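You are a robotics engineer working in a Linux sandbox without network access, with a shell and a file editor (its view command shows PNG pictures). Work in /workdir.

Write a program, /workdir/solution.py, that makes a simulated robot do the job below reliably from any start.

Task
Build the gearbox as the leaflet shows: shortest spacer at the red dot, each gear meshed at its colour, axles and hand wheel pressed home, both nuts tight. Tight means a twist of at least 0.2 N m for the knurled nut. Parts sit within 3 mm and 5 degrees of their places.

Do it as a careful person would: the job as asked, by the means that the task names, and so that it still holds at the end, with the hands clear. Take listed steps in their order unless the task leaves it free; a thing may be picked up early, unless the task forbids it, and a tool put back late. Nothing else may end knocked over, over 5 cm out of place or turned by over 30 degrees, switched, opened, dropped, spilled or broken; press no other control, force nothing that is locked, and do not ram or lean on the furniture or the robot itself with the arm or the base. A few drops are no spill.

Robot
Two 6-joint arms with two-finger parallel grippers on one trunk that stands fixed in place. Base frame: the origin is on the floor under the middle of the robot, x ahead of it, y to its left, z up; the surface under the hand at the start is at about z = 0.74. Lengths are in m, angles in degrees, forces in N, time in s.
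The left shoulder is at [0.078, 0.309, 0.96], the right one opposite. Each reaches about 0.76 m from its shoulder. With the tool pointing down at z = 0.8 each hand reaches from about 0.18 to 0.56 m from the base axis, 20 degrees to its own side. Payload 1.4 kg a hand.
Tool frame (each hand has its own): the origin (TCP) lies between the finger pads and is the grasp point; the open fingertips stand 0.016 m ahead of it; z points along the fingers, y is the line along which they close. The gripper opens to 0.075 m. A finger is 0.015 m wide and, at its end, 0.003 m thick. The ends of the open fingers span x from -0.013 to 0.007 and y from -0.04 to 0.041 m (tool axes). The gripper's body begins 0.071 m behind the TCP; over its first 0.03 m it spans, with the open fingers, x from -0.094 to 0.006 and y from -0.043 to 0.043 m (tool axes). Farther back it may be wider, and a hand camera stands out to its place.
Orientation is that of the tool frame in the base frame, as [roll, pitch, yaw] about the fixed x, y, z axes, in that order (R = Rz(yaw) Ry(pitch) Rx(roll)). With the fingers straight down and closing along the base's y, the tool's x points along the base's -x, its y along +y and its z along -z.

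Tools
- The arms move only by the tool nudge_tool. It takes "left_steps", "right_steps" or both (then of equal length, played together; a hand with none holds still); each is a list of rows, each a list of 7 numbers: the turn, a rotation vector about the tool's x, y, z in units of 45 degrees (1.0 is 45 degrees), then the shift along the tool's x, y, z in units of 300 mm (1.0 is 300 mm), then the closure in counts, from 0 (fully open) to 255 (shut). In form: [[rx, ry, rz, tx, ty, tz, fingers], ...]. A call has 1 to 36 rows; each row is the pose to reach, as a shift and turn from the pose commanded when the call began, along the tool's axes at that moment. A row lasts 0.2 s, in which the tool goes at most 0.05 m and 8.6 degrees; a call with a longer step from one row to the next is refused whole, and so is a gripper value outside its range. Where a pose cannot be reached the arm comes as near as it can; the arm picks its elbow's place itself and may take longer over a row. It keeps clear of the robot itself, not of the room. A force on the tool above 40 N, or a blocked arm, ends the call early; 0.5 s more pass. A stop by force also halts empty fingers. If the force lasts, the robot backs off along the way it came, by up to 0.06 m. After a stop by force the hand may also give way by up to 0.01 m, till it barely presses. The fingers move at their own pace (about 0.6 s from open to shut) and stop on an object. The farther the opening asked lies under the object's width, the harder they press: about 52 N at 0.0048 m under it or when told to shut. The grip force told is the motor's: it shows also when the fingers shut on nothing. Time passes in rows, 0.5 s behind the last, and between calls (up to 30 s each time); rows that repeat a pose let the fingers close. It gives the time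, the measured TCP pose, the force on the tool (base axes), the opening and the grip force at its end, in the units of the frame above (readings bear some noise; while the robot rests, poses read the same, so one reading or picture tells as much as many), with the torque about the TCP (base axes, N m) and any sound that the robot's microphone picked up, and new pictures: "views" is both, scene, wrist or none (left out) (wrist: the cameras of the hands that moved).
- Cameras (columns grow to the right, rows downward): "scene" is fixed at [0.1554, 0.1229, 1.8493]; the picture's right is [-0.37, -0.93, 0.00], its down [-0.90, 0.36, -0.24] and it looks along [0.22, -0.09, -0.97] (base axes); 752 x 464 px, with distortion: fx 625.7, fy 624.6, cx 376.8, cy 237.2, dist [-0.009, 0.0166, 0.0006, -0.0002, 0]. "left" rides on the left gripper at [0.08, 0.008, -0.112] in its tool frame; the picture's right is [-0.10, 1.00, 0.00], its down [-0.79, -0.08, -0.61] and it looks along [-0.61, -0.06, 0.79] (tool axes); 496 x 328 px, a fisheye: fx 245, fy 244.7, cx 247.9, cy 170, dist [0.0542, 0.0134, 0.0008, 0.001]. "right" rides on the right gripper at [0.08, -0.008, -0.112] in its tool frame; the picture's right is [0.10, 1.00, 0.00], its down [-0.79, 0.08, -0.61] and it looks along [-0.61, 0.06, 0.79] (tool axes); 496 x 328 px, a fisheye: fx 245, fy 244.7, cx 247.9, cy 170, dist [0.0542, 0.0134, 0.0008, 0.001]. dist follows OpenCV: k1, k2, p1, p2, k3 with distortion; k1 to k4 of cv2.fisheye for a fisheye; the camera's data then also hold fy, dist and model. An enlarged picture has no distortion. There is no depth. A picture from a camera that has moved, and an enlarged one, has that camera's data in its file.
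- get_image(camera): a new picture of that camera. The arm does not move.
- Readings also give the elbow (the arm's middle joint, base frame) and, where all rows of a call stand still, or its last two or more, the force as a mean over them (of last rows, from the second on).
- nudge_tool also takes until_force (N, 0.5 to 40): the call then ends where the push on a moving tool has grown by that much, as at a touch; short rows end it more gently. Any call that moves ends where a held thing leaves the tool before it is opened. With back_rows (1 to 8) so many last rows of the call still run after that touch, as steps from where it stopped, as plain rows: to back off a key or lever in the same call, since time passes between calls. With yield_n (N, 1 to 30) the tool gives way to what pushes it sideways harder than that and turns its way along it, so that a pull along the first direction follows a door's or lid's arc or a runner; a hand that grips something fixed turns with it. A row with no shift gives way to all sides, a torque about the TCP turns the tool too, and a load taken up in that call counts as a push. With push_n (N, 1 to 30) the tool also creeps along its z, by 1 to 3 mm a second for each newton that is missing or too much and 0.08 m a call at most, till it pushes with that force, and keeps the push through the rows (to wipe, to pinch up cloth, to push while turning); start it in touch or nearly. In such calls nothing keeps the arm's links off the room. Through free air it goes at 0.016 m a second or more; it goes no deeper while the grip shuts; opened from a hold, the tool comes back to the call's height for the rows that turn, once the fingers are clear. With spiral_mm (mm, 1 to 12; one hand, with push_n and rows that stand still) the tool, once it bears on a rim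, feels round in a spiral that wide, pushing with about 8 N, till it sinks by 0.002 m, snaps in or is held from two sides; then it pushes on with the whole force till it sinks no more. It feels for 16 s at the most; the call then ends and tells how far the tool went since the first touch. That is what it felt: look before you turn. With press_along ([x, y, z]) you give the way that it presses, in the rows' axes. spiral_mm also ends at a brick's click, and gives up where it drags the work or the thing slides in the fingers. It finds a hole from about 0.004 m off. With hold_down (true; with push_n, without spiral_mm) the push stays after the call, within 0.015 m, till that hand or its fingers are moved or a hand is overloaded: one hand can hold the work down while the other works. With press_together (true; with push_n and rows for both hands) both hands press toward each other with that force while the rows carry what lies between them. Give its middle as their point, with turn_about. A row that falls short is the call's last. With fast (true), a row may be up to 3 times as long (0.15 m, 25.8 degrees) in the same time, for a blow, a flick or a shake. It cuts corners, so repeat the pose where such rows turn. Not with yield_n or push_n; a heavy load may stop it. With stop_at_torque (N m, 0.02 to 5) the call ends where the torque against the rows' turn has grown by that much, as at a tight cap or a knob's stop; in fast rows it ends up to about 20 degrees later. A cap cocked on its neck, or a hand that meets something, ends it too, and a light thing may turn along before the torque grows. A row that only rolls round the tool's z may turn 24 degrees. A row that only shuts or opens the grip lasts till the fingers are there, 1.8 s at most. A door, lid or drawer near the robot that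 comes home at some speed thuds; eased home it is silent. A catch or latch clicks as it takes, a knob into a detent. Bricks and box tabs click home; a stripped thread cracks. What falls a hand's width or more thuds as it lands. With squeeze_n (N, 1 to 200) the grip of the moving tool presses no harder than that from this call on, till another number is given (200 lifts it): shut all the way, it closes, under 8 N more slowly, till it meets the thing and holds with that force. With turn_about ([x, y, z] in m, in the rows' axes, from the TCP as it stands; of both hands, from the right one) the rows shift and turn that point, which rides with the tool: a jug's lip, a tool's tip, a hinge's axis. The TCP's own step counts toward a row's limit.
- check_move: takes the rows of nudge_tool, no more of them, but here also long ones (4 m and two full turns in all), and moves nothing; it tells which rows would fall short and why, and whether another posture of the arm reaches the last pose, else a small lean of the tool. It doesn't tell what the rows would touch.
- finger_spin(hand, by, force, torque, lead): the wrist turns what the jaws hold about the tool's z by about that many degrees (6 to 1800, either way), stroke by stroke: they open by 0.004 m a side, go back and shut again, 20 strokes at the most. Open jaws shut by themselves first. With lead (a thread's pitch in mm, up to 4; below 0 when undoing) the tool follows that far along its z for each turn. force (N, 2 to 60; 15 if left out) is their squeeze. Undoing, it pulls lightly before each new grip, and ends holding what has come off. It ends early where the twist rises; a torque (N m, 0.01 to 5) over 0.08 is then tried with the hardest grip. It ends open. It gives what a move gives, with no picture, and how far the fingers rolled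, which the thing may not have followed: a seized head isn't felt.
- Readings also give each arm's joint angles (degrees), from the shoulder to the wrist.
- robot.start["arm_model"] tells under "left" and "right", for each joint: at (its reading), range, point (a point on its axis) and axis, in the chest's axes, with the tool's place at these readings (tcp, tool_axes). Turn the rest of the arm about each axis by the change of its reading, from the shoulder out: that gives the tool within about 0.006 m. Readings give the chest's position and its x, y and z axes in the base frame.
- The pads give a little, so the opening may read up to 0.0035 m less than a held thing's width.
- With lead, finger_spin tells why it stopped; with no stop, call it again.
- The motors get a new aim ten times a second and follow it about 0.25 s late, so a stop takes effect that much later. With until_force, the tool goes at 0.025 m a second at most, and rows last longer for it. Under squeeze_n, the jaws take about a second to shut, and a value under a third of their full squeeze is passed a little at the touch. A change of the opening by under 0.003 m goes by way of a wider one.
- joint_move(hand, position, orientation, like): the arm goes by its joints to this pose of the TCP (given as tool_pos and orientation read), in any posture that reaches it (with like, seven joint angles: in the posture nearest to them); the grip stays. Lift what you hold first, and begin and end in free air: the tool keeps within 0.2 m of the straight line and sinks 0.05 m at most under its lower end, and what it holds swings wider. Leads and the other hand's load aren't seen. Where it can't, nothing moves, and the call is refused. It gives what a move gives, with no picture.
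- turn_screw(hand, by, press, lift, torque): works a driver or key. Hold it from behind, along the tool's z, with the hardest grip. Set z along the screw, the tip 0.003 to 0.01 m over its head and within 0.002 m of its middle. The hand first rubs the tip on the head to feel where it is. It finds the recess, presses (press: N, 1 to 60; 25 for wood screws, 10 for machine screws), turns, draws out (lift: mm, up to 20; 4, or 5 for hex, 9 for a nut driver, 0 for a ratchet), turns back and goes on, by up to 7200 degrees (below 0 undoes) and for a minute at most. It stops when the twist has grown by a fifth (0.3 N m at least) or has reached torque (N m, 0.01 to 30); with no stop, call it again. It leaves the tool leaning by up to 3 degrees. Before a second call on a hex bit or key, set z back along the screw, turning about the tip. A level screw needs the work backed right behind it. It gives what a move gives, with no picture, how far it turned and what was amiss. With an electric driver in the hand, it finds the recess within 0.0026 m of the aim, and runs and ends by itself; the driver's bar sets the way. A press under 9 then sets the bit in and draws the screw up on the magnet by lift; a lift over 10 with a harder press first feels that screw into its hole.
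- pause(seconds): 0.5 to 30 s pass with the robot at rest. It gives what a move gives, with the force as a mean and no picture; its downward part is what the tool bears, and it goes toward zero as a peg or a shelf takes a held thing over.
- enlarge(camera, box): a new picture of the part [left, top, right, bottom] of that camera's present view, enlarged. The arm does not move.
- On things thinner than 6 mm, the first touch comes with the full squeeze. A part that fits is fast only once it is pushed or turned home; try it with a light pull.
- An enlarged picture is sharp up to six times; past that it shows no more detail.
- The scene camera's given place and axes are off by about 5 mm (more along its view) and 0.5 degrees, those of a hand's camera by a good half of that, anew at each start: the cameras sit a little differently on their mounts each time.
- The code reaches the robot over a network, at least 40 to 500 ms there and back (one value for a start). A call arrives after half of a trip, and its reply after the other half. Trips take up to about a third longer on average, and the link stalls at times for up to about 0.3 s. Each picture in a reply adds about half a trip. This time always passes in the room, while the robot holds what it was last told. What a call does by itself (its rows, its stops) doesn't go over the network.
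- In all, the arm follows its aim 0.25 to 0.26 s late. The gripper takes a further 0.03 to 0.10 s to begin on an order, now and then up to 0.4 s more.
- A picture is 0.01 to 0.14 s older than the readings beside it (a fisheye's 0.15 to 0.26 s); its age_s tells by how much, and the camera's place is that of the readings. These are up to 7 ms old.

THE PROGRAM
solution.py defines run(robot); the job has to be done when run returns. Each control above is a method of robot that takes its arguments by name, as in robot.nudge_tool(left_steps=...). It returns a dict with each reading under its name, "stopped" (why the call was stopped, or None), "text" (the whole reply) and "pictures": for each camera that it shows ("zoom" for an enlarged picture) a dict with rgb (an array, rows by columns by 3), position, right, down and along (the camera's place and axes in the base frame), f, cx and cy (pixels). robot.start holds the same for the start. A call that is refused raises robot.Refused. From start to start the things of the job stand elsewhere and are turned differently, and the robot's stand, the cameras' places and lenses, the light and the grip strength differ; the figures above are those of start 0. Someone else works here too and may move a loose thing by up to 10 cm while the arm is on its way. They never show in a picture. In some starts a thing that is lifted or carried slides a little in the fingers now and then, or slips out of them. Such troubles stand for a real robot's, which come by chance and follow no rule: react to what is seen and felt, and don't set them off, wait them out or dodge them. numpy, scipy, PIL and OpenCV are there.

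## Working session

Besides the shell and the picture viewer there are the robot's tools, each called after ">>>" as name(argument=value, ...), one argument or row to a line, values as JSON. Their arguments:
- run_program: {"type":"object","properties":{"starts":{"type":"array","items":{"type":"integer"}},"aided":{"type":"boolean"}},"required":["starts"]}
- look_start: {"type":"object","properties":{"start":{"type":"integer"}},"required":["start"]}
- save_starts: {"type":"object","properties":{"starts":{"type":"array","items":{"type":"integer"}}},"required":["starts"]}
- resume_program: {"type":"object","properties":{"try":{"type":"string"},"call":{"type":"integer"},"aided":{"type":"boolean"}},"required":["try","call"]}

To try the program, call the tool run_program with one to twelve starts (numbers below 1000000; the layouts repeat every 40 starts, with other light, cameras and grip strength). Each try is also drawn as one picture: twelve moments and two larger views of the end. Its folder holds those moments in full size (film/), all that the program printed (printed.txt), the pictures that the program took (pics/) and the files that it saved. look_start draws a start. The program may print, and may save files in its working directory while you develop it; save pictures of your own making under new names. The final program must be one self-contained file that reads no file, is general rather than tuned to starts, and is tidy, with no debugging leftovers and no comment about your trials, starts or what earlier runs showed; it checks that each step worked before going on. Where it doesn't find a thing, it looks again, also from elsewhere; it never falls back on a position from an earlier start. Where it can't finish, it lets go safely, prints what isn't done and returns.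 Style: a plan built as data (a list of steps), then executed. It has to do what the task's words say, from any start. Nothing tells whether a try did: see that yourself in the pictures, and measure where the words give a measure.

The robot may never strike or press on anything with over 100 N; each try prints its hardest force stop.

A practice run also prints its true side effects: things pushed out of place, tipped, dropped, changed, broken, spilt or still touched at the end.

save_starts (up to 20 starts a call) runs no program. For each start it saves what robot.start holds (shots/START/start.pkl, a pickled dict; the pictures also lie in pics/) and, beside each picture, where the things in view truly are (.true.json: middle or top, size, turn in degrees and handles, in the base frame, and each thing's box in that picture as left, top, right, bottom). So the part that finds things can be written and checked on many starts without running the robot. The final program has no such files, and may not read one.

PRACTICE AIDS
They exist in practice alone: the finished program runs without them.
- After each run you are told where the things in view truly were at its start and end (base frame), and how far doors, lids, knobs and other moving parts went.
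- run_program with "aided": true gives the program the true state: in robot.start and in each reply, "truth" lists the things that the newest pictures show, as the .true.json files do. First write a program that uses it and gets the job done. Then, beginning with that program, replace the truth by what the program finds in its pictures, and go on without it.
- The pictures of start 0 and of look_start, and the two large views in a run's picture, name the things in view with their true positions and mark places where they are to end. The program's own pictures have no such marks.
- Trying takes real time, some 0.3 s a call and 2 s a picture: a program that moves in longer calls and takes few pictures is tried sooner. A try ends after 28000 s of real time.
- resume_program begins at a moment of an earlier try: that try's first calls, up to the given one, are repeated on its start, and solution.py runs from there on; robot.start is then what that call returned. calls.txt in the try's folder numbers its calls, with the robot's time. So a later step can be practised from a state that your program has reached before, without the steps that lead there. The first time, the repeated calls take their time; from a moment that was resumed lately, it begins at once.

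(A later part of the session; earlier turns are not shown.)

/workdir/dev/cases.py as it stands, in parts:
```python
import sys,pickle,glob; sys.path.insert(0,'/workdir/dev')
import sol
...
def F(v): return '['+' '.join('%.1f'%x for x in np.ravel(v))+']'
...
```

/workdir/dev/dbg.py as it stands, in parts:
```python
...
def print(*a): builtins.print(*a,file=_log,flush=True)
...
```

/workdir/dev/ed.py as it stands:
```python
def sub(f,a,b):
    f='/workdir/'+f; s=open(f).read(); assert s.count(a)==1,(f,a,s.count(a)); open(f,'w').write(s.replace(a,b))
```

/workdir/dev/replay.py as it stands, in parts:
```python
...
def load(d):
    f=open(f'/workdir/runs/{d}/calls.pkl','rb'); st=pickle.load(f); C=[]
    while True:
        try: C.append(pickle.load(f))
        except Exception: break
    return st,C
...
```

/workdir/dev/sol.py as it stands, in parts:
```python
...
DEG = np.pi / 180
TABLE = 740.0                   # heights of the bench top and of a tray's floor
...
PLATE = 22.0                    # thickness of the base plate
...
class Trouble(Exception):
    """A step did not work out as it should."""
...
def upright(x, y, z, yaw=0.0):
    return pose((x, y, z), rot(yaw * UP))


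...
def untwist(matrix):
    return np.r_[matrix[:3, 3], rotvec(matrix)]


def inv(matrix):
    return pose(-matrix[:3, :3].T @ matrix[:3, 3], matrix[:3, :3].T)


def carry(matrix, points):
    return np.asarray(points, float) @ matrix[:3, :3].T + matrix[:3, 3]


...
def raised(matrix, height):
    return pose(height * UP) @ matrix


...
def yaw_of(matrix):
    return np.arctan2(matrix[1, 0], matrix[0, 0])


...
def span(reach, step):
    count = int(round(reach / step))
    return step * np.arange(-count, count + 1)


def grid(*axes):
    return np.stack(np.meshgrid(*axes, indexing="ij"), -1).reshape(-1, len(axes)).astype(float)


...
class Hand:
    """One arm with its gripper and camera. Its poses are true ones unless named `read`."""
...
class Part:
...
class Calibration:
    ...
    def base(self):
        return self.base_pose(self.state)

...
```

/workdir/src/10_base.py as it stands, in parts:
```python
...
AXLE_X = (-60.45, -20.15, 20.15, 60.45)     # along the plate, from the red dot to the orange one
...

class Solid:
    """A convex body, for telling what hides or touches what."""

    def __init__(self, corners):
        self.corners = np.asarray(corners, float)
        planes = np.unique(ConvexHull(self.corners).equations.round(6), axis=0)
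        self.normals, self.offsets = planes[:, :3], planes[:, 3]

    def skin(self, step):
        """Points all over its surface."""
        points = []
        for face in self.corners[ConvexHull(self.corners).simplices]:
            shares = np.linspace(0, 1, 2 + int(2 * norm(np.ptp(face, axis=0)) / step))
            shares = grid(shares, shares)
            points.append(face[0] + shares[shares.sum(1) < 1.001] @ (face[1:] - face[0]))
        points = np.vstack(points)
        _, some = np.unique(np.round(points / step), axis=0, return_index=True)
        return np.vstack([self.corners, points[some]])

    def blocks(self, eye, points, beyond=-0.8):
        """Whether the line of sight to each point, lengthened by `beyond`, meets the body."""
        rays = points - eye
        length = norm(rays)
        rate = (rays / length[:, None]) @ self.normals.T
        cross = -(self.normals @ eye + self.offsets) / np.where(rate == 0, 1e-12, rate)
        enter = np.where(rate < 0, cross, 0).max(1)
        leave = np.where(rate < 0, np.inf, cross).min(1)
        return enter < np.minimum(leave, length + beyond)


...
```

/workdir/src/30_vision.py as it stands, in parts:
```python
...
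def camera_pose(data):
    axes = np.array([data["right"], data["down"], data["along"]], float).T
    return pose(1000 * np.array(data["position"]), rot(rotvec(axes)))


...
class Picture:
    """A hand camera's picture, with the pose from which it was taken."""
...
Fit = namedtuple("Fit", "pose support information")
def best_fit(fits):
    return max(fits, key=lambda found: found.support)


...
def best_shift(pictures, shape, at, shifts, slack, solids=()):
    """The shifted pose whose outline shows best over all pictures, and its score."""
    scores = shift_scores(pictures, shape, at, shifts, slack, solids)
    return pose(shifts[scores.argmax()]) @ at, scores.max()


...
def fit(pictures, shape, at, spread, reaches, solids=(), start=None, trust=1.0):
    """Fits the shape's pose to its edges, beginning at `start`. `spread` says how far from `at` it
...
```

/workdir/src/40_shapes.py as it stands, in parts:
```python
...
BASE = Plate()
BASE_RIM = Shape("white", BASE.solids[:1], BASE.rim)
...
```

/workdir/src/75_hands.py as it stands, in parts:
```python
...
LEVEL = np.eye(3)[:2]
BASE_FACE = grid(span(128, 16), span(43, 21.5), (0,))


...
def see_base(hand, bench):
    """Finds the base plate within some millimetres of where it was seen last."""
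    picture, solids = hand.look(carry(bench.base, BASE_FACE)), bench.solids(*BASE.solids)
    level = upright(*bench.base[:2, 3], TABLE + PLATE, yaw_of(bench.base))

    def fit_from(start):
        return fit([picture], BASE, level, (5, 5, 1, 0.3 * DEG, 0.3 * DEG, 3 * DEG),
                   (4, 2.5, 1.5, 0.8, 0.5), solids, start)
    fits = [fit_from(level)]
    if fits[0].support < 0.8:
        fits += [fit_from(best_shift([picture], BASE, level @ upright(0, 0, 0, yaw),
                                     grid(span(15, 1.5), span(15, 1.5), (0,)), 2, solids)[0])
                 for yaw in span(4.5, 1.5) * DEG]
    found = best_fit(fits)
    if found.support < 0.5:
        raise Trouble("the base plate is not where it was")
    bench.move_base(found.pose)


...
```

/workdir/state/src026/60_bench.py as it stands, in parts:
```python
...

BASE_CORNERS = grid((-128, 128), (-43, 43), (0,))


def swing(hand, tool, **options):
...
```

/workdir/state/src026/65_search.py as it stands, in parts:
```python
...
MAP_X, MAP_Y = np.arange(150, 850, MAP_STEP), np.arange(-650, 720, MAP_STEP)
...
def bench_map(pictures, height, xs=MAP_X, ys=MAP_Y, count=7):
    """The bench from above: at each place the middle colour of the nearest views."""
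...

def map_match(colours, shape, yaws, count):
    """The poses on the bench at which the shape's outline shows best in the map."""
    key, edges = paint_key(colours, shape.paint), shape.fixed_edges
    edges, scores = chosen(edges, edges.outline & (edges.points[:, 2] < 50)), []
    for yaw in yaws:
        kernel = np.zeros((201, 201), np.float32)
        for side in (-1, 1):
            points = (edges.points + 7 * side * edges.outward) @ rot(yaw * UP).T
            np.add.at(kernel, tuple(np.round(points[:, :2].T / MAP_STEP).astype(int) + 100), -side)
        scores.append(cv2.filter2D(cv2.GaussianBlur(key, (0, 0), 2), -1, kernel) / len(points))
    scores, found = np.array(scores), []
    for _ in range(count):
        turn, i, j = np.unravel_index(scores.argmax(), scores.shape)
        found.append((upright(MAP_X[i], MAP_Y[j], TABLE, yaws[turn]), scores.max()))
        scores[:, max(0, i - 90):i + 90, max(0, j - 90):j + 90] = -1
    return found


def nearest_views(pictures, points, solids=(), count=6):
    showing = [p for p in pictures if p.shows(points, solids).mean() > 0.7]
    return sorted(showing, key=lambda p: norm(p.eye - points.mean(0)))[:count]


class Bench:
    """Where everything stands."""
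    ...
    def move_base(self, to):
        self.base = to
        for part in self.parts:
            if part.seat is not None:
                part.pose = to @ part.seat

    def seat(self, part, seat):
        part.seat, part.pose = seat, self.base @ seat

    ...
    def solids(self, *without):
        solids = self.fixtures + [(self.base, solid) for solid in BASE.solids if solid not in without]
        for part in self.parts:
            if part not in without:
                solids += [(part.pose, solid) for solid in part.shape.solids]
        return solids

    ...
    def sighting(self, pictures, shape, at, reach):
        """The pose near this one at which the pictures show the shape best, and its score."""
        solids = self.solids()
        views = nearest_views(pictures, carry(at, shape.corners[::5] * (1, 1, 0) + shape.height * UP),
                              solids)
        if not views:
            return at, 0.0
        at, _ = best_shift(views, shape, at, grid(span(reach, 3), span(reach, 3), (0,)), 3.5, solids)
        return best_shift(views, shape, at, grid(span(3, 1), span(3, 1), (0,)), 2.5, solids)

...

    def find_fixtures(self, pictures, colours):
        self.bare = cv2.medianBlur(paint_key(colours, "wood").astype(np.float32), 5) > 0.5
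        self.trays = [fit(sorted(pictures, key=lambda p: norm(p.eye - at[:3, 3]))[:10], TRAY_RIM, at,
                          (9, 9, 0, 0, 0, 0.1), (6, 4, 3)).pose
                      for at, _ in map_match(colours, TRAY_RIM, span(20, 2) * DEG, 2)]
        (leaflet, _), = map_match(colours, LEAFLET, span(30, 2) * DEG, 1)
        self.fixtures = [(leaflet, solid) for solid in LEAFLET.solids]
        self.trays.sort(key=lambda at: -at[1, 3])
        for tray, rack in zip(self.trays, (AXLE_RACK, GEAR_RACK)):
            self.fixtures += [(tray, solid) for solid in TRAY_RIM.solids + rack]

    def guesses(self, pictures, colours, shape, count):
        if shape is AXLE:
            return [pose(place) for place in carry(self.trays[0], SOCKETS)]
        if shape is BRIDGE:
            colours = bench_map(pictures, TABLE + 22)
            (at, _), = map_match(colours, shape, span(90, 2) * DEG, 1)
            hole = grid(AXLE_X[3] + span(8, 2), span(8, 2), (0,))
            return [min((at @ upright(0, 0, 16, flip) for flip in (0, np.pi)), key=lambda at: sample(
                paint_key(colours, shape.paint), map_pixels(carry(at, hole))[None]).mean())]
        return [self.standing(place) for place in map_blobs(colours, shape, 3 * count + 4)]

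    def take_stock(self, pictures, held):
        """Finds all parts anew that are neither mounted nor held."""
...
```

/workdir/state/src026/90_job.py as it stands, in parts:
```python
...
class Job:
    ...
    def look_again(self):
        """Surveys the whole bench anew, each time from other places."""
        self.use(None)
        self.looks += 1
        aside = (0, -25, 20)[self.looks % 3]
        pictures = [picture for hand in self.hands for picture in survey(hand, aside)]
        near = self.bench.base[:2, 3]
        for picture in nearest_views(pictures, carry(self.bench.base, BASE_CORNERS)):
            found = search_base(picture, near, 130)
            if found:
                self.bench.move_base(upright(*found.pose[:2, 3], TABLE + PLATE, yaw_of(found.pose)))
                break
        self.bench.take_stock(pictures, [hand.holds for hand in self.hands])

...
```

View /tmp/a.png

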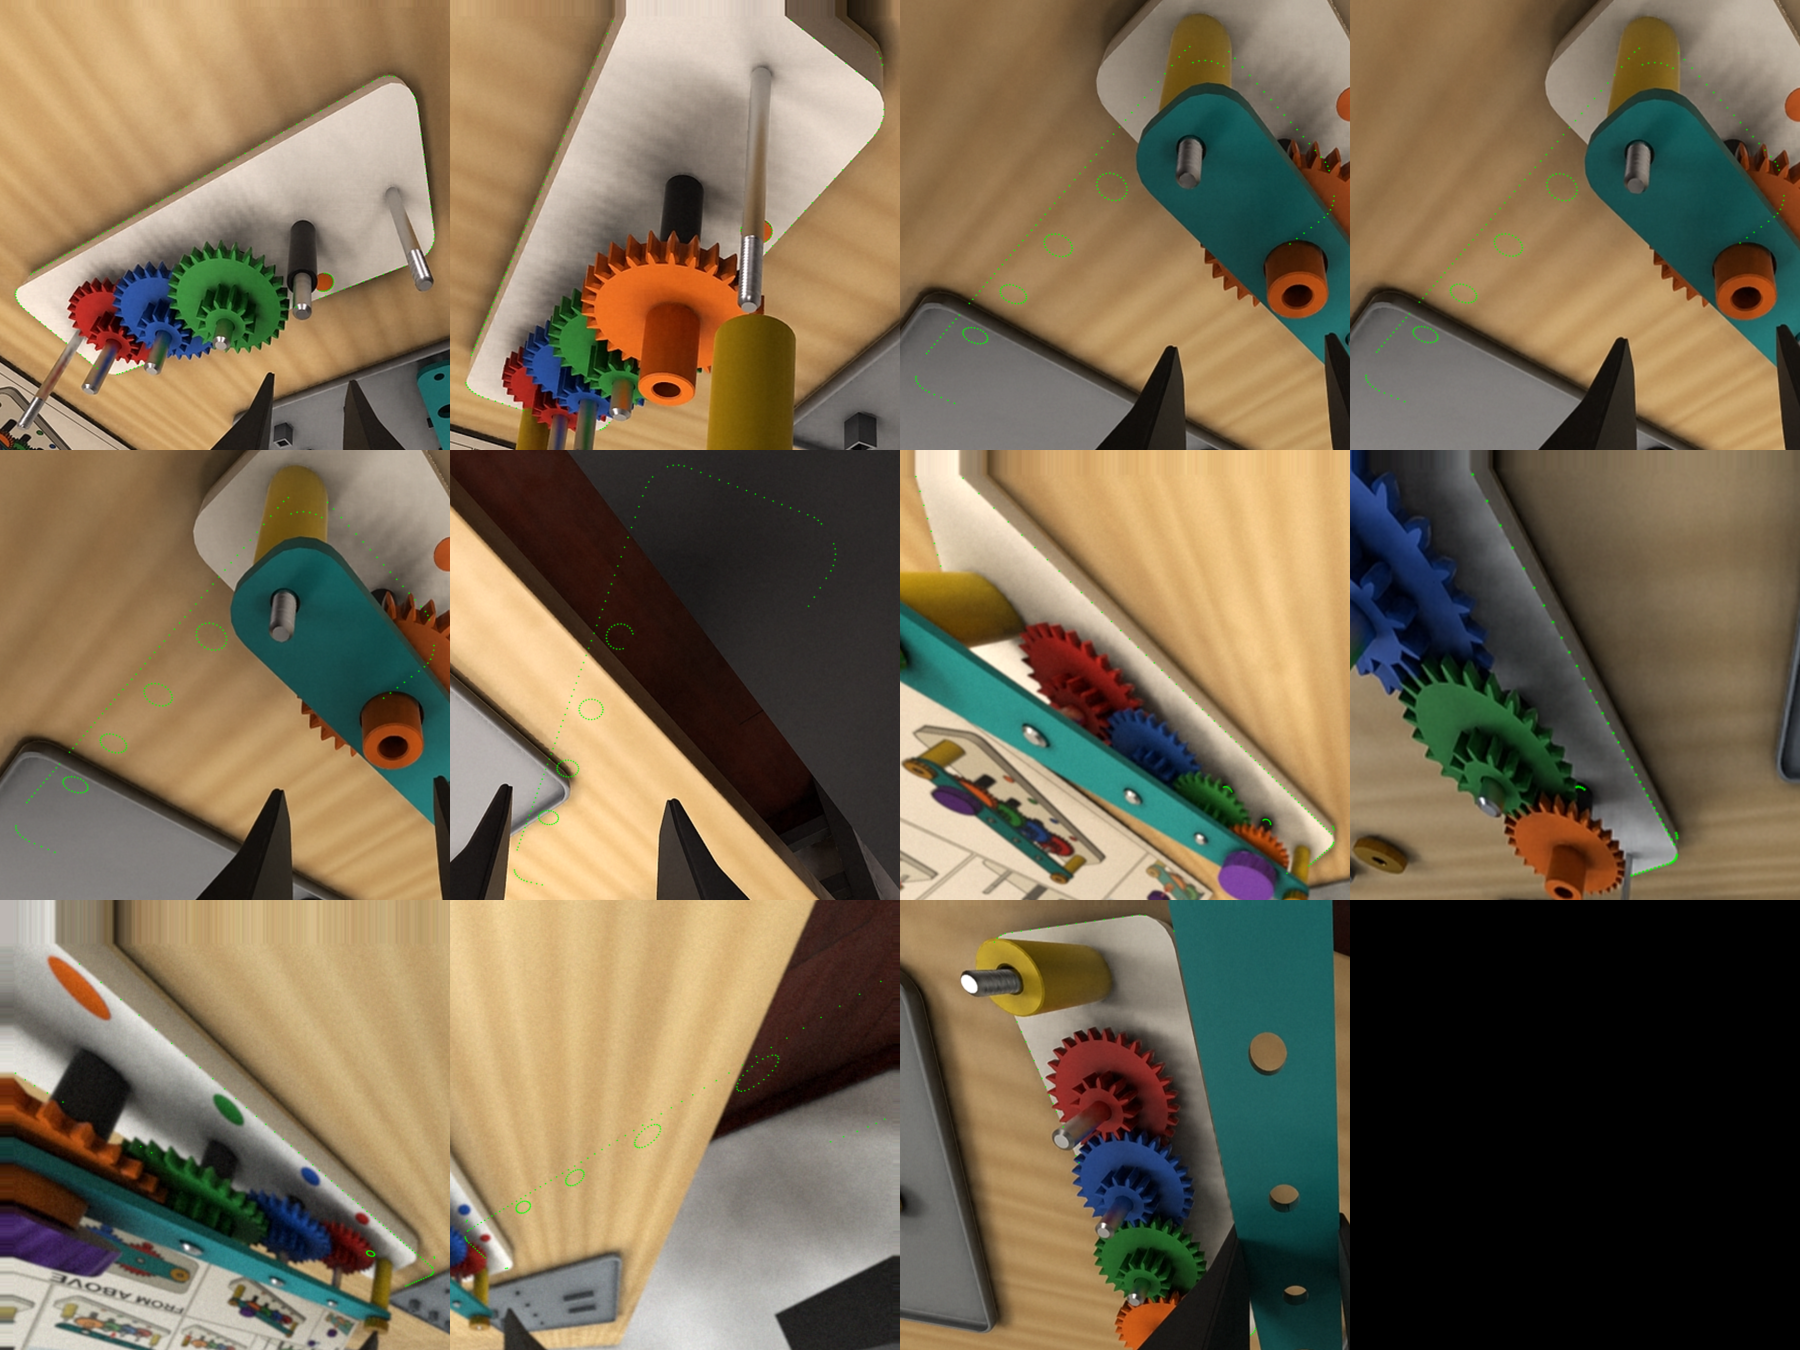

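```bash
cd /workdir; cat > /tmp/e3.py <<'EOF'
import sys; sys.path.insert(0,'/workdir/dev')
from ed import sub
f='src/75_hands.py'
s=open('/workdir/'+f).read()
a=s[s.index('    fits = [fit_from(level)]'):s.index('    if found.support < 0.5:\n        raise Trouble("the base plate is not')]
sub(f,a,'''    found, shifts = fit_from(level), grid(span(15, 1.5), span(15, 1.5), (0,))
    if found.support < 0.8:
        starts = [best_shift([picture], BASE, level @ upright(0, 0, 0, yaw), shifts, 2, solids)[0]
                  for yaw in span(4.5, 1.5) * DEG]
        found = best_fit([found] + [each for each in map(fit_from, starts) if each.support > 0.85])
''')
f='src/65_search.py'
sub(f,'    def find_fixtures(self, pictures, colours):','''    def find_base(self, pictures):
        """Finds the base plate anew, with what is mounted on it."""
        last = upright(*self.base[:2, 3], TABLE + PLATE, yaw_of(self.base))
        matches = map_match(bench_map(pictures, TABLE + PLATE), BASE_RIM,
                            yaw_of(last) + span(60, 2) * DEG, 3, apart=40)
        fits = [Fit(last, 0.5, None)]
        for at in [last] + [raised(at, PLATE) for at, _ in matches]:
            self.move_base(at)
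            loose = [part for part in self.parts if part.seat is None]
            fits.append(fit(nearest_views(pictures, carry(at, BASE_FACE)), BASE, at,
                            (9, 9, 0, 0, 0, 0.1), (9, 6, 4, 2.5, 1.5), self.solids(*BASE.solids, *loose)))
        self.move_base(best_fit(fits).pose)

    def find_fixtures(self, pictures, colours):''')
sub(f,'def map_match(colours, shape, yaws, count):\n    """The poses on the bench at which the shape\'s outline shows best in the map."""','def map_match(colours, shape, yaws, count, apart=225):\n    """The poses on the bench, so far apart, at which the shape\'s outline shows best in the map."""')
sub(f,"        scores[:, max(0, i - 90):i + 90, max(0, j - 90):j + 90] = -1\n","        scores[:, (abs(MAP_X - MAP_X[i]) < apart)[:, None] & (abs(MAP_Y - MAP_Y[j]) < apart)] = -1\n")
sub('src/75_hands.py','BASE_FACE = grid(span(128, 16), span(43, 21.5), (0,))\n','')
sub('src/60_bench.py','BASE_CORNERS = grid((-128, 128), (-43, 43), (0,))\n','BASE_CORNERS = grid((-128, 128), (-43, 43), (0,))\nBASE_FACE = grid(span(128, 16), span(43, 21.5), (0,))\n')
f='src/90_job.py'
s=open('/workdir/'+f).read()
a=s[s.index('        near = self.bench.base[:2, 3]'):s.index('        self.bench.take_stock(pictures, [hand')]
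sub(f,a,'        self.bench.find_base(pictures)\n')
EOF
python3 /tmp/e3.py; python3 dev/build.py; ls state/looks*; cd dev; cat > t_look.py <<'EOF'
from cases import *
import time
for f in sorted(glob.glob('/workdir/state/looks_*.pkl')):
    st,L=pickle.load(open(f,'rb'))
    class R: start=st
    for pics,seats,truth in L:
        P=[]
        for (hn,err,white,read,width),lens in pics:
            h=Hand(R,hn); h.error,h.white,h.read,h.width=err,white,read,width; h.read_mount=inv(read)@camera_pose(lens); P.append(Picture(lens,h))
        tb=[t for t in (st['truth']) if 'base' in t['name']][0]
        true=upright(*1000*np.array(tb['centre'][:2]),762,tb['yaw']*DEG)
        out=[]
        for flip in (0,np.pi):
          for off in ((0,0,0),(60,-50,20)):
            b=Bench(true@upright(off[0],off[1],0,flip+off[2]*DEG))
            for n,s in seats:
                if s is not None: p=Part(n,np.eye(4)); b.parts.append(p); b.seat(p,s)
            sup=[]; _b=best_fit
            sol.best_fit=lambda f:(sup.append([x.support for x in f]),_b(f))[1]
            t=time.time(); b.find_base(P)
            out.append(str(np.array(sup[0][1:]))+F(untwist(inv(true@upright(0,0,0,flip))@b.base)[[0,1,5]]*(1,1,57.3)))
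        print(f[-11:-4],len(b.parts),*out)
EOF
export OMP_NUM_THREADS=1; time python3 t_look.py
```

```text
state/looks_026_start0.pkl
state/looks_026_start1.pkl
state/looks_026_start10.pkl
state/looks_026_start11.pkl
state/looks_026_start2.pkl
state/looks_026_start4.pkl
state/looks_026_start5.pkl
state/looks_026_start7.pkl
_start0 0 [0.97 0.98 0.2  0.66][-0.2 2.3 -0.7] [0.06 0.98 0.2  0.66][-0.2 2.3 -0.7] [0.63 0.65 0.19 0.41][0.2 -2.2 -0.7] [0.1  0.65 0.19 0.41][0.2 -2.2 -0.7]
_start0 16 [0.91 0.1  0.11 0.91][-0.7 2.7 -0.7] [0.13 0.1  0.11 0.08][60.0 -50.0 20.0] [0.59 0.22 0.18 0.58][0.8 -2.5 -0.7] [0.16 0.22 0.18 0.04][-60.0 50.0 20.0]
_start0 16 [0.93 0.09 0.2  0.16][-0.4 2.7 -0.8] [0.05 0.09 0.17 0.16][60.0 -50.0 20.0] [0.53 0.23 0.13 0.23][0.1 -2.8 -0.8] [0.2  0.23 0.09 0.23][-60.0 50.0 20.0]
_start0 16 [0.9  0.12 0.04 0.14][-0.3 2.5 -0.7] [0.07 0.12 0.04 0.14][60.0 -50.0 20.0] [0.57 0.25 0.1  0.11][0.1 -2.9 -0.8] [0.15 0.25 0.1  0.12][-60.0 50.0 20.0]
_start0 16 [0.91 0.12 0.06 0.91][-0.9 2.4 -0.7] [0.11 0.12 0.09 0.06][60.0 -50.0 20.0] [0.58 0.22 0.15 0.58][1.0 -2.3 -0.7] [0.18 0.22 0.04 0.15][-60.0 50.0 20.0]
_start1 0 [0.96 0.96 0.08 0.06][12.6 9.3 0.7] [0.07 0.96 0.08 0.06][12.6 9.3 0.7] [0.64 0.64 0.06 0.1 ][-12.6 -9.4 0.7] [0.13 0.64 0.06 0.1 ][-12.6 -9.4 0.7]
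_start1 14 [0.63 0.19 0.12 0.17][12.4 9.4 0.6] [0.08 0.19 0.12 0.17][60.0 -50.0 20.0] [0.35 0.2  0.18 0.18][0.0 0.0 0.0] [0.12 0.2  0.18 0.18][-60.0 50.0 20.0]
start10 0 [0.99 0.99 0.1  0.25][-1.5 -2.5 -0.0] [0.08 0.99 0.1  0.25][-1.5 -2.5 -0.0] [0.66 0.66 0.11 0.24][1.6 2.6 -0.1] [0.11 0.66 0.11 0.24][1.6 2.6 -0.1]
start10 17 [0.87 0.91 0.1  0.19][-1.0 -3.3 -0.4] [0.1  0.91 0.19 0.19][-1.0 -3.3 -0.4] [0.44 0.41 0.06 0.2 ][0.0 0.0 0.0] [0.13 0.41 0.2  0.21][-60.0 50.0 20.0]
start10 18 [0.88 0.06 0.2  0.07][-0.9 -3.0 -0.3] [0.07 0.06 0.2  0.  ][60.0 -50.0 20.0] [0.63 0.1  0.25 0.06][1.1 3.2 -0.3] [0.08 0.1  0.25 0.  ][-60.0 50.0 20.0]
start10 18 [0.9  0.12 0.21 0.16][-0.0 -2.7 -0.3] [0.08 0.12 0.21 0.16][60.0 -50.0 20.0] [0.62 0.1  0.23 0.18][0.5 3.0 -0.3] [0.07 0.1  0.23 0.18][-60.0 50.0 20.0]
start10 18 [0.86 0.03 0.05 0.1 ][-1.1 -3.3 -0.4] [0.11 0.03 0.05 0.1 ][60.0 -50.0 20.0] [0.43 0.02 0.   0.2 ][0.0 0.0 0.0] [0.11 0.02 0.   0.2 ][-60.0 50.0 20.0]
start11 0 [0.93 0.93 0.49 0.62][-2.3 1.9 -0.1] [0.08 0.93 0.49 0.62][-2.3 1.9 -0.1] [0.6  0.6  0.33 0.38][2.4 -1.9 -0.1] [0.1  0.6  0.33 0.38][2.4 -1.9 -0.1]
start11 16 [0.83 0.05 0.08 0.19][-1.9 2.2 -0.4] [0.17 0.05 0.18 0.12][60.0 -50.0 20.0] [0.41 0.14 0.09 0.2 ][0.0 0.0 0.0] [0.16 0.14 0.1  0.12][-60.0 50.0 20.0]
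start11 16 [0.86 0.22 0.09 0.13][-2.3 1.8 -0.5] [0.09 0.06 0.38 0.22][60.0 -50.0 20.0] [0.41 0.1  0.11 0.1 ][0.0 0.0 0.0] [0.16 0.07 0.34 0.17][-60.0 50.0 20.0]
start11 16 [0.83 0.11 0.1  0.17][-2.1 1.2 -0.5] [0.09 0.19 0.22 0.21][60.0 -50.0 20.0] [0.42 0.08 0.15 0.08][0.0 0.0 0.0] [0.17 0.12 0.12 0.16][-60.0 50.0 20.0]
start11 16 [0.84 0.04 0.09 0.2 ][-1.9 1.9 -0.5] [0.16 0.04 0.16 0.16][60.0 -50.0 20.0] [0.43 0.1  0.1  0.17][0.0 0.0 0.0] [0.17 0.1  0.09 0.13][-60.0 50.0 20.0]
_start2 0 [0.97 0.97 0.12 0.13][1.2 -9.5 0.5] [0.06 0.97 0.12 0.13][1.2 -9.5 0.5] [0.2  0.63 0.11 0.12][-1.2 9.5 0.5] [0.14 0.63 0.11 0.12][-1.2 9.5 0.5]
_start2 17 [0.77 0.15 0.17 0.17][1.8 -9.0 0.6] [0.07 0.15 0.17 0.17][60.0 -50.0 20.0] [0.67 0.15 0.17 0.16][-1.9 9.0 0.6] [0.17 0.15 0.17 0.16][-60.0 50.0 20.0]
_start4 0 [0.95 0.96 0.11 0.14][-4.0 -1.2 0.2] [0.06 0.96 0.11 0.14][-4.0 -1.2 0.2] [0.64 0.64 0.15 0.21][3.9 1.2 0.2] [0.11 0.64 0.15 0.21][4.1 1.4 0.2]
_start4 10 [0.84 0.15 0.13 0.16][-4.4 -0.5 0.3] [0.05 0.15 0.13 0.16][60.0 -50.0 20.0] [0.54 0.05 0.17 0.23][4.3 -0.1 0.4] [0.1  0.05 0.17 0.23][-60.0 50.0 20.0]
_start4 18 [0.9  0.1  0.   0.16][-3.5 -1.7 0.5] [0.05 0.1  0.   0.16][60.0 -50.0 20.0] [0.74 0.05 0.   0.16][3.4 1.8 0.5] [0.05 0.05 0.   0.16][-60.0 50.0 20.0]
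_start4 18 [0.89 0.09 0.1  0.11][-3.6 -1.4 0.4] [0.05 0.09 0.1  0.11][60.0 -50.0 20.0] [0.69 0.1  0.21 0.19][3.4 1.5 0.4] [0.12 0.1  0.21 0.19][-60.0 50.0 20.0]
_start4 18 [0.86 0.04 0.15 0.14][-4.0 -0.6 0.5] [0.06 0.04 0.15 0.14][60.0 -50.0 20.0] [0.69 0.   0.16 0.11][4.1 -0.3 0.4] [0.12 0.   0.16 0.11][-60.0 50.0 20.0]
_start4 18 [0.89 0.08 0.   0.17][-3.8 -1.5 0.5] [0.08 0.08 0.   0.17][60.0 -50.0 20.0] [0.74 0.05 0.   0.18][3.7 1.6 0.5] [0.04 0.05 0.   0.18][-60.0 50.0 20.0]
_start5 0 [0.98 0.98 0.48 0.46][-0.2 -5.0 -0.0] [0.05 0.98 0.48 0.46][-0.2 -5.0 -0.0] [0.65 0.65 0.25 0.24][0.3 5.0 -0.0] [0.1  0.65 0.25 0.24][0.3 5.0 -0.0]
_start7 0 [0.97 0.97 0.65 0.63][-5.1 -3.7 -0.6] [0.07 0.97 0.65 0.63][-5.1 -3.7 -0.6] [0.65 0.65 0.41 0.38][5.2 3.7 -0.6] [0.1  0.65 0.41 0.38][5.2 3.7 -0.6]
_start7 10 [0.79 0.06 0.06 0.95][-5.2 -3.4 -0.5] [0.13 0.06 0.06 0.12][60.0 -50.0 20.0] [0.47 0.06 0.08 0.5 ][5.2 3.5 -0.5] [0.17 0.06 0.08 0.11][-60.0 50.0 20.0]
_start7 16 [0.86 0.03 0.   0.16][-5.6 -3.0 -0.9] [0.08 0.03 0.21 0.32][60.0 -50.0 20.0] [0.44 0.12 0.   0.38][0.0 0.0 0.0] [0.16 0.12 0.12 0.17][-60.0 50.0 20.0]
_start7 16 [0.82 0.07 0.06 0.1 ][-5.0 -3.9 -1.0] [0.09 0.34 0.2  0.33][60.0 -50.0 20.0] [0.41 0.03 0.05 0.16][0.0 0.0 0.0] [0.17 0.23 0.1  0.33][-60.0 50.0 20.0]
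_start7 16 [0.78 0.07 0.07 0.06][-5.8 -3.1 -0.9] [0.14 0.18 0.07 0.07][60.0 -50.0 20.0] [0.37 0.06 0.07 0.07][0.0 0.0 0.0] [0.17 0.12 0.06 0.07][-60.0 50.0 20.0]
_start7 16 [0.87 0.02 0.   0.15][-5.3 -3.2 -0.9] [0.08 0.02 0.18 0.35][60.0 -50.0 20.0] [0.44 0.11 0.   0.15][0.0 0.0 0.0] [0.16 0.11 0.1  0.19][-60.0 50.0 20.0]
real	2m23.966s
user	2m19.934s
sys	0m3.962s
```

```bash
cd /workdir; cat > /tmp/e4.py <<'EOF'
import sys; sys.path.insert(0,'/workdir/dev')
from ed import sub
f='src/65_search.py'
s=open('/workdir/'+f).read()
a=s[s.index('    def find_base('):s.index('    def find_fixtures(')]
sub(f,a,'''    def find_base(self, pictures):
        """Finds the base plate anew, with what is mounted on it."""
        last = upright(*self.base[:2, 3], TABLE + PLATE, yaw_of(self.base))
        unknown = BASE.solids + [part for part in self.parts if part.seat is None]

        def fit_near(at, reach):
            self.move_base(at)
            views = nearest_views(pictures, carry(at, BASE_FACE))
            at, _ = best_shift(views, BASE, at, square(reach, 6), 6, self.solids(*unknown))
            self.move_base(at)
            return fit(views, BASE, at, (9, 9, 0, 0, 0, 0.1), (9, 6, 4, 2.5, 1.5), self.solids(*unknown))
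        found = fit_near(last, 0)
        if found.support < 0.75:
            found = best_fit([found] + [fit_near(last @ upright(0, 0, 0, yaw), 120)
                                        for yaw in span(40, 4) * DEG])
        self.move_base(found.pose if found.support > 0.55 else last)

''')
sub(f,'def map_match(colours, shape, yaws, count, apart=225):\n    """The poses on the bench, so far apart, at which the shape\'s outline shows best in the map."""','def map_match(colours, shape, yaws, count):\n    """The poses on the bench at which the shape\'s outline shows best in the map."""')
sub(f,"        scores[:, (abs(MAP_X - MAP_X[i]) < apart)[:, None] & (abs(MAP_Y - MAP_Y[j]) < apart)] = -1\n","        scores[:, max(0, i - 90):i + 90, max(0, j - 90):j + 90] = -1\n")
sub(f,"grid(span(reach, 3), span(reach, 3), (0,))","square(reach, 3)")
sub(f,"grid(span(3, 1), span(3, 1), (0,))","square(3, 1)")
sub(f,"hole = grid(AXLE_X[3] + span(8, 2), span(8, 2), (0,))","hole = square(8, 2) + (AXLE_X[3], 0, 0)")
sub('src/75_hands.py',"grid(span(15, 1.5), span(15, 1.5), (0,))","square(15, 1.5)")
sub('src/10_base.py','class Solid:','''def square(reach, step):
    return grid(span(reach, step), span(reach, step), (0,))


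class Solid:''')
EOF
python3 /tmp/e4.py; python3 dev/build.py; cd dev; sed -i 's/for flip in (0,np.pi)/for flip in (0,)/; s/(60,-50,20))/(60,-50,20),(-30,80,-10))/; s/str(np.array(sup\[0\]\[1:\]))/str(np.sort(sup[0])[::-1][:3] if sup else "ok")/' t_look.py; export OMP_NUM_THREADS=1; time python3 t_look.py
```

```text
_start0 0 ok[-0.3 2.1 -0.7] [0.97 0.97 0.97][-0.2 2.4 -0.7] [0.96 0.96 0.96][-0.6 2.4 -0.7]
_start0 16 ok[-0.7 2.7 -0.7] [0.91 0.9  0.82][-1.1 2.6 -0.8] [0.89 0.88 0.85][-1.0 2.8 -0.7]
_start0 16 ok[-0.4 2.7 -0.8] [0.91 0.9  0.87][-0.3 2.8 -0.8] [0.91 0.88 0.84][-0.4 2.6 -0.8]
_start0 16 ok[-0.3 2.5 -0.7] [0.92 0.89 0.84][-0.4 2.4 -0.7] [0.81 0.8  0.79][-0.7 2.3 -0.7]
_start0 16 ok[-0.9 2.4 -0.7] [0.92 0.92 0.81][-1.1 2.6 -0.8] [0.89 0.86 0.83][-1.0 2.4 -0.7]
_start1 0 ok[12.6 9.3 0.7] [0.96 0.96 0.96][12.5 9.1 0.7] [0.98 0.98 0.98][12.8 9.4 0.7]
_start1 14 [0.68 0.64 0.64][12.4 9.4 0.6] [0.76 0.75 0.72][12.3 9.5 0.7] [0.73 0.71 0.7 ][11.9 8.8 0.7]
start10 0 ok[-1.5 -2.5 -0.1] [0.99 0.99 0.99][-1.0 -2.8 -0.1] [0.95 0.95 0.95][-2.2 -2.3 -0.1]
start10 17 ok[-1.0 -3.3 -0.4] [0.94 0.9  0.89][0.4 -2.6 -0.3] [0.88 0.86 0.81][-1.1 -3.1 -0.4]
start10 18 ok[-0.9 -3.0 -0.3] [0.9  0.89 0.87][-0.9 -2.7 -0.1] [0.92 0.9  0.88][-1.1 -2.8 -0.3]
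start10 18 ok[-0.0 -2.7 -0.3] [0.93 0.88 0.86][0.2 -2.8 -0.3] [0.92 0.89 0.83][-0.7 -2.8 -0.3]
start10 18 ok[-1.1 -3.3 -0.4] [0.93 0.91 0.89][0.4 -2.4 -0.3] [0.88 0.85 0.83][-1.2 -2.9 -0.4]
start11 0 ok[-2.3 1.9 -0.1] [0.94 0.94 0.94][-2.1 1.9 -0.1] [0.95 0.95 0.95][-2.5 1.8 -0.1]
start11 16 ok[-1.9 2.2 -0.4] [0.91 0.86 0.86][-1.5 1.8 -0.4] [0.78 0.77 0.66][-1.4 2.4 -0.4]
start11 16 ok[-2.3 1.8 -0.5] [0.94 0.91 0.84][-2.4 1.7 -0.5] [0.9  0.87 0.82][-2.1 1.3 -0.5]
start11 16 ok[-2.1 1.2 -0.5] [0.89 0.87 0.82][-2.0 0.9 -0.5] [0.9  0.9  0.84][-1.9 1.5 -0.5]
start11 16 ok[-1.9 1.9 -0.5] [0.89 0.85 0.85][-1.7 1.4 -0.5] [0.82 0.8  0.79][-1.7 2.0 -0.5]
_start2 0 ok[1.2 -9.5 0.5] [0.94 0.94 0.94][1.5 -9.6 0.4] [0.95 0.95 0.95][0.9 -9.2 0.5]
_start2 17 ok[1.8 -9.0 0.6] [0.86 0.86 0.81][2.1 -9.3 0.6] [0.92 0.89 0.88][1.1 -9.4 0.7]
_start4 0 ok[-3.9 -1.1 0.2] [0.96 0.96 0.96][-4.0 -0.9 0.3] [0.96 0.96 0.96][-4.2 -0.7 0.3]
_start4 10 ok[-4.4 -0.5 0.3] [0.86 0.85 0.82][-4.3 -0.9 0.3] [0.87 0.86 0.85][-4.6 -0.8 0.4]
_start4 18 ok[-3.5 -1.7 0.5] [0.87 0.86 0.83][-3.4 -2.0 0.5] [0.91 0.9  0.88][-3.3 -1.6 0.5]
_start4 18 ok[-3.6 -1.4 0.4] [0.9  0.89 0.86][-3.7 -1.2 0.4] [0.9  0.9  0.89][-3.9 -1.0 0.4]
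_start4 18 ok[-4.0 -0.6 0.5] [0.87 0.86 0.85][-3.6 -0.7 0.5] [0.9  0.9  0.89][-4.3 -0.5 0.7]
_start4 18 ok[-3.8 -1.5 0.5] [0.86 0.86 0.83][-3.7 -1.8 0.5] [0.9  0.88 0.88][-3.4 -1.4 0.5]
_start5 0 ok[-0.3 -5.0 -0.0] [0.99 0.99 0.99][-0.1 -4.9 0.0] [0.97 0.97 0.96][-0.4 -4.8 0.1]
_start7 0 ok[-5.1 -3.7 -0.6] [0.98 0.98 0.98][-4.9 -3.7 -0.6] [0.98 0.98 0.98][-5.1 -3.7 -0.6]
_start7 10 ok[-5.4 -3.4 -0.5] [0.96 0.92 0.88][-5.2 -3.4 -0.5] [0.93 0.92 0.89][-5.0 -3.4 -0.5]
_start7 16 ok[-5.6 -3.0 -0.9] [0.92 0.84 0.46][-5.2 -3.2 -0.9] [0.9  0.9  0.86][-5.1 -3.2 -0.8]
_start7 16 ok[-5.0 -3.9 -1.0] [0.94 0.92 0.87][-5.2 -3.9 -1.0] [0.86 0.84 0.84][-5.0 -3.2 -0.8]
_start7 16 ok[-5.8 -3.1 -0.9] [0.91 0.88 0.84][-5.6 -3.1 -0.9] [0.87 0.84 0.83][-5.1 -3.1 -0.8]
_start7 16 ok[-5.3 -3.2 -0.9] [0.85 0.85 0.46][-5.3 -3.2 -0.9] [0.89 0.88 0.88][-5.2 -3.2 -0.8]
real	5m19.167s
user	5m10.436s
sys	0m8.203s
```

```bash
cd /workdir; grep -n "== step" runs/026_start5/log.txt | head -20; awk '/== step 15/,/== step 16/' runs/026_start5/log.txt | cut -c1-150 | head -30; awk '/== step 17/,/END/' runs/026_start5/log.txt | cut -c1-150; awk '/== step 1 /,/== step 2/' runs/026_start5/log.txt | cut -c1-150; cat dev/sm.py
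```

```text
1:== step 0 call 99 t 159.1 real 351 axle
23:== step 1 call 126 t 222.1 real 455 axle
41:== step 2 call 148 t 256.8 real 525 axle
85:== step 3 call 197 t 327.9 real 653 axle
105:== step 4 call 222 t 363.5 real 716 12 mm spacer
126:== step 5 call 248 t 410.6 real 793 24 mm spacer
156:== step 6 call 279 t 465.1 real 885 36 mm spacer
176:== step 7 call 303 t 502.2 real 963 48 mm spacer
202:== step 8 call 333 t 548.4 real 1068 red gear
222:== step 9 call 358 t 588.0 real 1152 blue gear
240:== step 10 call 381 t 633.0 real 1243 green gear
263:== step 11 call 418 t 696.3 real 1364 orange gear
283:== step 12 call 446 t 734.3 real 1450 pillar
306:== step 13 call 475 t 787.1 real 1556 pillar
332:== step 14 call 516 t 876.2 real 1717 bridge
353:== step 15 call 539 t 910.0 real 1787 nut
387:== step 16 call 635 t 1171.7 real 2485 nut
438:== step 17 call 760 t 1442.7 real 3184 hand wheel
== step 15 call 539 t 910.0 real 1787 nut
 c540 pick nut [554.5 -96.5] right cost 1.7 lean 35 yaws 70 50 drop 0 high 0
   v138 see_loose nut 0.90 [0.6 -0.3 0.6] [0.0 -0.0 -0.0]
   v139 see_loose nut 0.90 [0.6 -1.3 0.2] [-0.0 0.0 -0.0]
   v140 see_loose nut 0.87 [-0.0 -0.4 -0.2] [-0.0 0.0 -0.0]
  width 24.1
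   v141 see_grip nut 0.91 [0.2 0.2 0.2] [0.1 -0.2 0.0]
   v142 base 1.00 [-0.2 0.5 0.2] [-0.1 0.0 0.0]
   v143 see_rod_top STUD 0.68 [-0.1 -0.1 -0.0] [0.1 -0.1 0.0]
  c554 go [28.0] off [-1.6 1.5 27.7] F [-2.2 -3.6 -1.2] 
  c555 go [18.0] off [-1.1 1.3 17.5] F [0.6 1.4 0.0] 
  c556 go [7.0] off [-1.9 0.1 6.0] F [-0.3 0.4 -0.9] 
  c557 go [6.0] off [-1.9 0.1 5.7] F [0.4 0.0 2.3] 
   v144 base 1.00 [-0.5 0.1 0.1] [0.2 0.1 0.4]
  c567 stroke left 15 yaw -80 w 24.5 off [0.8 1.3 -0.2] F [-4.5 -0.1 -0.4] M -0.02
  c571 stroke left 15 yaw -80 w 24.8 off [0.6 0.6 0.5] F [-5.0 0.4 -0.2] M 0.03
  c575 stroke left 15 yaw -79 w 24.1 off [0.4 0.7 0.0] F [-2.1 0.2 -0.5] M 0.07
  c579 stroke left 15 yaw -79 w 24.1 off [0.5 0.8 1.0] F [-1.3 -0.7 0.5] M 0.05
  c583 stroke left 15 yaw -80 w 24.8 off [0.5 0.9 -0.3] F [-2.7 0.6 0.8] M 0.05
   v145 base 1.00 [0.2 -0.0 -0.0] [0.2 0.1 -0.0]
  c589 stroke left 15 yaw -80 w 24.1 off [0.4 0.4 0.8] F [-4.5 0.5 1.1] M 0.03
  c593 stroke left 15 yaw -80 w 24.1 off [0.5 0.1 0.3] F [-4.1 -0.6 2.6] M 0.01
  c597 stroke left 15 yaw -80 w 24.8 off [0.5 0.1 -0.4] F [-5.0 0.7 0.0] M 0.03
  c601 stroke left 15 yaw -80 w 24.5 off [0.4 0.3 0.0] F [-0.8 -0.4 -0.9] M 0.07
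  c605 stroke left 15 yaw -79 w 24.1 off [0.5 0.1 0.2] F [-2.9 -0.3 0.9] M 0.0
   v146 base 0.99 [0.2 -0.8 0.2] [0.2 0.2 0.1]
  c611 stroke left 15 yaw -80 w 24.8 off [0.5 2.0 0.6] F [2.2 -1.9 5.0] M 0.02
  c615 stroke left 15 yaw -80 w 24.5 off [0.6 1.7 0.5] F [-5.3 0.6 1.3] M 0.0
  c619 stroke left 15 yaw -80 w 24.1 off [0.5 1.4 -0.2] F [-0.3 -0.9 2.8] M 0.05
  c623 stroke left 15 yaw -28 w 24.8 off [0.0 0.6 -0.5] F [1.8 0.2 1.4] M -0.1 stopped in row 18 (left hand): the torque grew by 
== step 17 call 760 t 1442.7 real 3184 hand wheel
 c760 pick hand wheel [349.0 -199.0] left cost 1.2 lean 30 yaws 300 340 drop 0 high 0
   v171 see_loose hand wheel 0.86 [2.0 -1.5 -2.4] [-0.0 0.0 -0.0]
   v172 see_loose hand wheel 0.84 [1.0 0.1 -2.2] [-0.0 0.0 -0.0]
  width 41.6
   v173 see_grip hand wheel 0.81 [1.0 -0.4 1.0] [0.1 -0.3 -0.0]
   v174 base 0.96 [0.6 0.6 0.7] [0.0 -0.0 0.2]
  c771 go [24.0] off [2.1 0.2 24.3] F [-4.6 2.6 -1.8] 
  c772 go [14.0] off [-1.9 -0.1 14.6] F [0.5 -0.2 1.1] 
  c773 go [3.0] off [1.8 0.2 7.3] F [-3.6 1.1 4.6] 
  c774 go [-8.0] off [1.8 0.9 -2.2] F [1.7 -1.4 8.8]  heard: snap
  c775 go [-11.0] off [1.8 1.1 -3.6] F [-0.4 0.1 13.3] 
  c776 go [-2.1] off [1.1 1.7 -0.9] F [-4.4 1.5 -0.4] 
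   v175 base 1.00 [0.7 1.3 0.3] [0.0 0.0 0.2]
   v176 see_seated hand wheel 0.72 [0.6 -0.1 -0.4] [0.1 0.0 -0.0]
 RESULT None base T[523, 154, 740, 844, 0, -1.0]
The gearbox is built.
END 783 3267
== step 1 call 126 t 222.1 real 455 axle
 c126 pick axle [588.1 339.4] left cost 0.0 lean 20 yaws 10 340 drop 0 high 0
   v8 see_loose axle 0.98 [3.2 1.3 0.1] [0.2 0.0 0.0]
   v9 see_loose axle 0.91 [-0.3 0.2 0.1] [0.1 -0.0 0.0]
  width 6.6
   v10 base 0.99 [-0.3 -0.6 1.1] [-0.1 0.0 -0.0]
  c135 go [30.0] off [-1.6 1.0 31.8] F [0.7 -0.2 0.4] 
   v11 see_grip axle 0.98 [-0.1 0.1 0.3] [0.0 0.4 0.0]
   v12 base 0.97 [0.0 0.2 -0.2] [-0.2 0.1 -0.0]
  c138 go [30.0] off [-3.4 0.7 30.0] F [2.4 -0.2 0.5] 
  c139 go [20.0] off [-1.2 1.0 20.8] F [-1.5 -0.3 1.5] 
  c140 go [9.0] off [0.1 -0.0 10.4] F [-2.2 1.5 2.5] 
  c141 go [-8.0] off [-0.2 -0.9 -1.6] F [-2.2 0.4 11.5]  heard: snap
  c142 go [-11.0] off [-0.5 -0.3 -2.6] F [-0.2 0.9 16.5] 
  c143 go [-1.1] off [0.1 -0.1 -0.3] F [-3.8 1.1 -1.5] 
   v13 base 0.98 [-0.3 -0.5 0.6] [-0.2 -0.0 -0.0]
   v14 see_seated axle 0.94 [0.2 -0.0 -0.8] [0.1 -0.1 0.0]
 RESULT T[501, 155, 746, 834, 1, -121.0] base T[522, 154, 740, 844, 0, -2.0]
== step 2 call 148 t 256.8 real 525 axle
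import sys,glob,re
for d in sorted(glob.glob(f'/workdir/runs/{sys.argv[1]}_start*'),key=lambda d:int(d.split('start')[1])):
    L=open(d+'/log.txt').read().split('\n'); steps=[]; low=[]
    for l in L:
        if l.startswith('== step'): steps.append(dict(c=int(l.split()[4]),t=float(l.split()[6]),taps=0,pick=[],st=0)); last=None
        elif not steps: continue
        m=re.match(r'\s+c\d+ go \[(-?[\d.]+)\]',l)
        if m:
            h=float(m[1])
            if last is not None and abs(last-h-11)<.01: steps[-1]['taps']+=1
            last=h
        if ' stroke ' in l: steps[-1]['st']+=1
        m=re.search(r'pick .*\] (\w+) cost (\S+) lean (\d+)',l)
        if m: steps[-1]['pick'].append(m[1][0]+m[3])
        m=re.match(r'\s+v(\d+) (.*?) (\d\.\d\d) \[',l)
        if m and float(m[3])<float(sys.argv[2] if len(sys.argv)>2 else .55) and 'rod_top' not in m[2]: low.append(f'{len(steps)-1}:v{m[1]} {m[2].replace("see_","")} {m[3]}')
    print(d.split('/')[-1],' '.join(f"{'+'.join(s['pick'])}:{s['taps']}"+(f"/{s['st']}" if s['st'] else '') for s in steps), L[-2])
    if low: print('    low',' | '.join(low))
```

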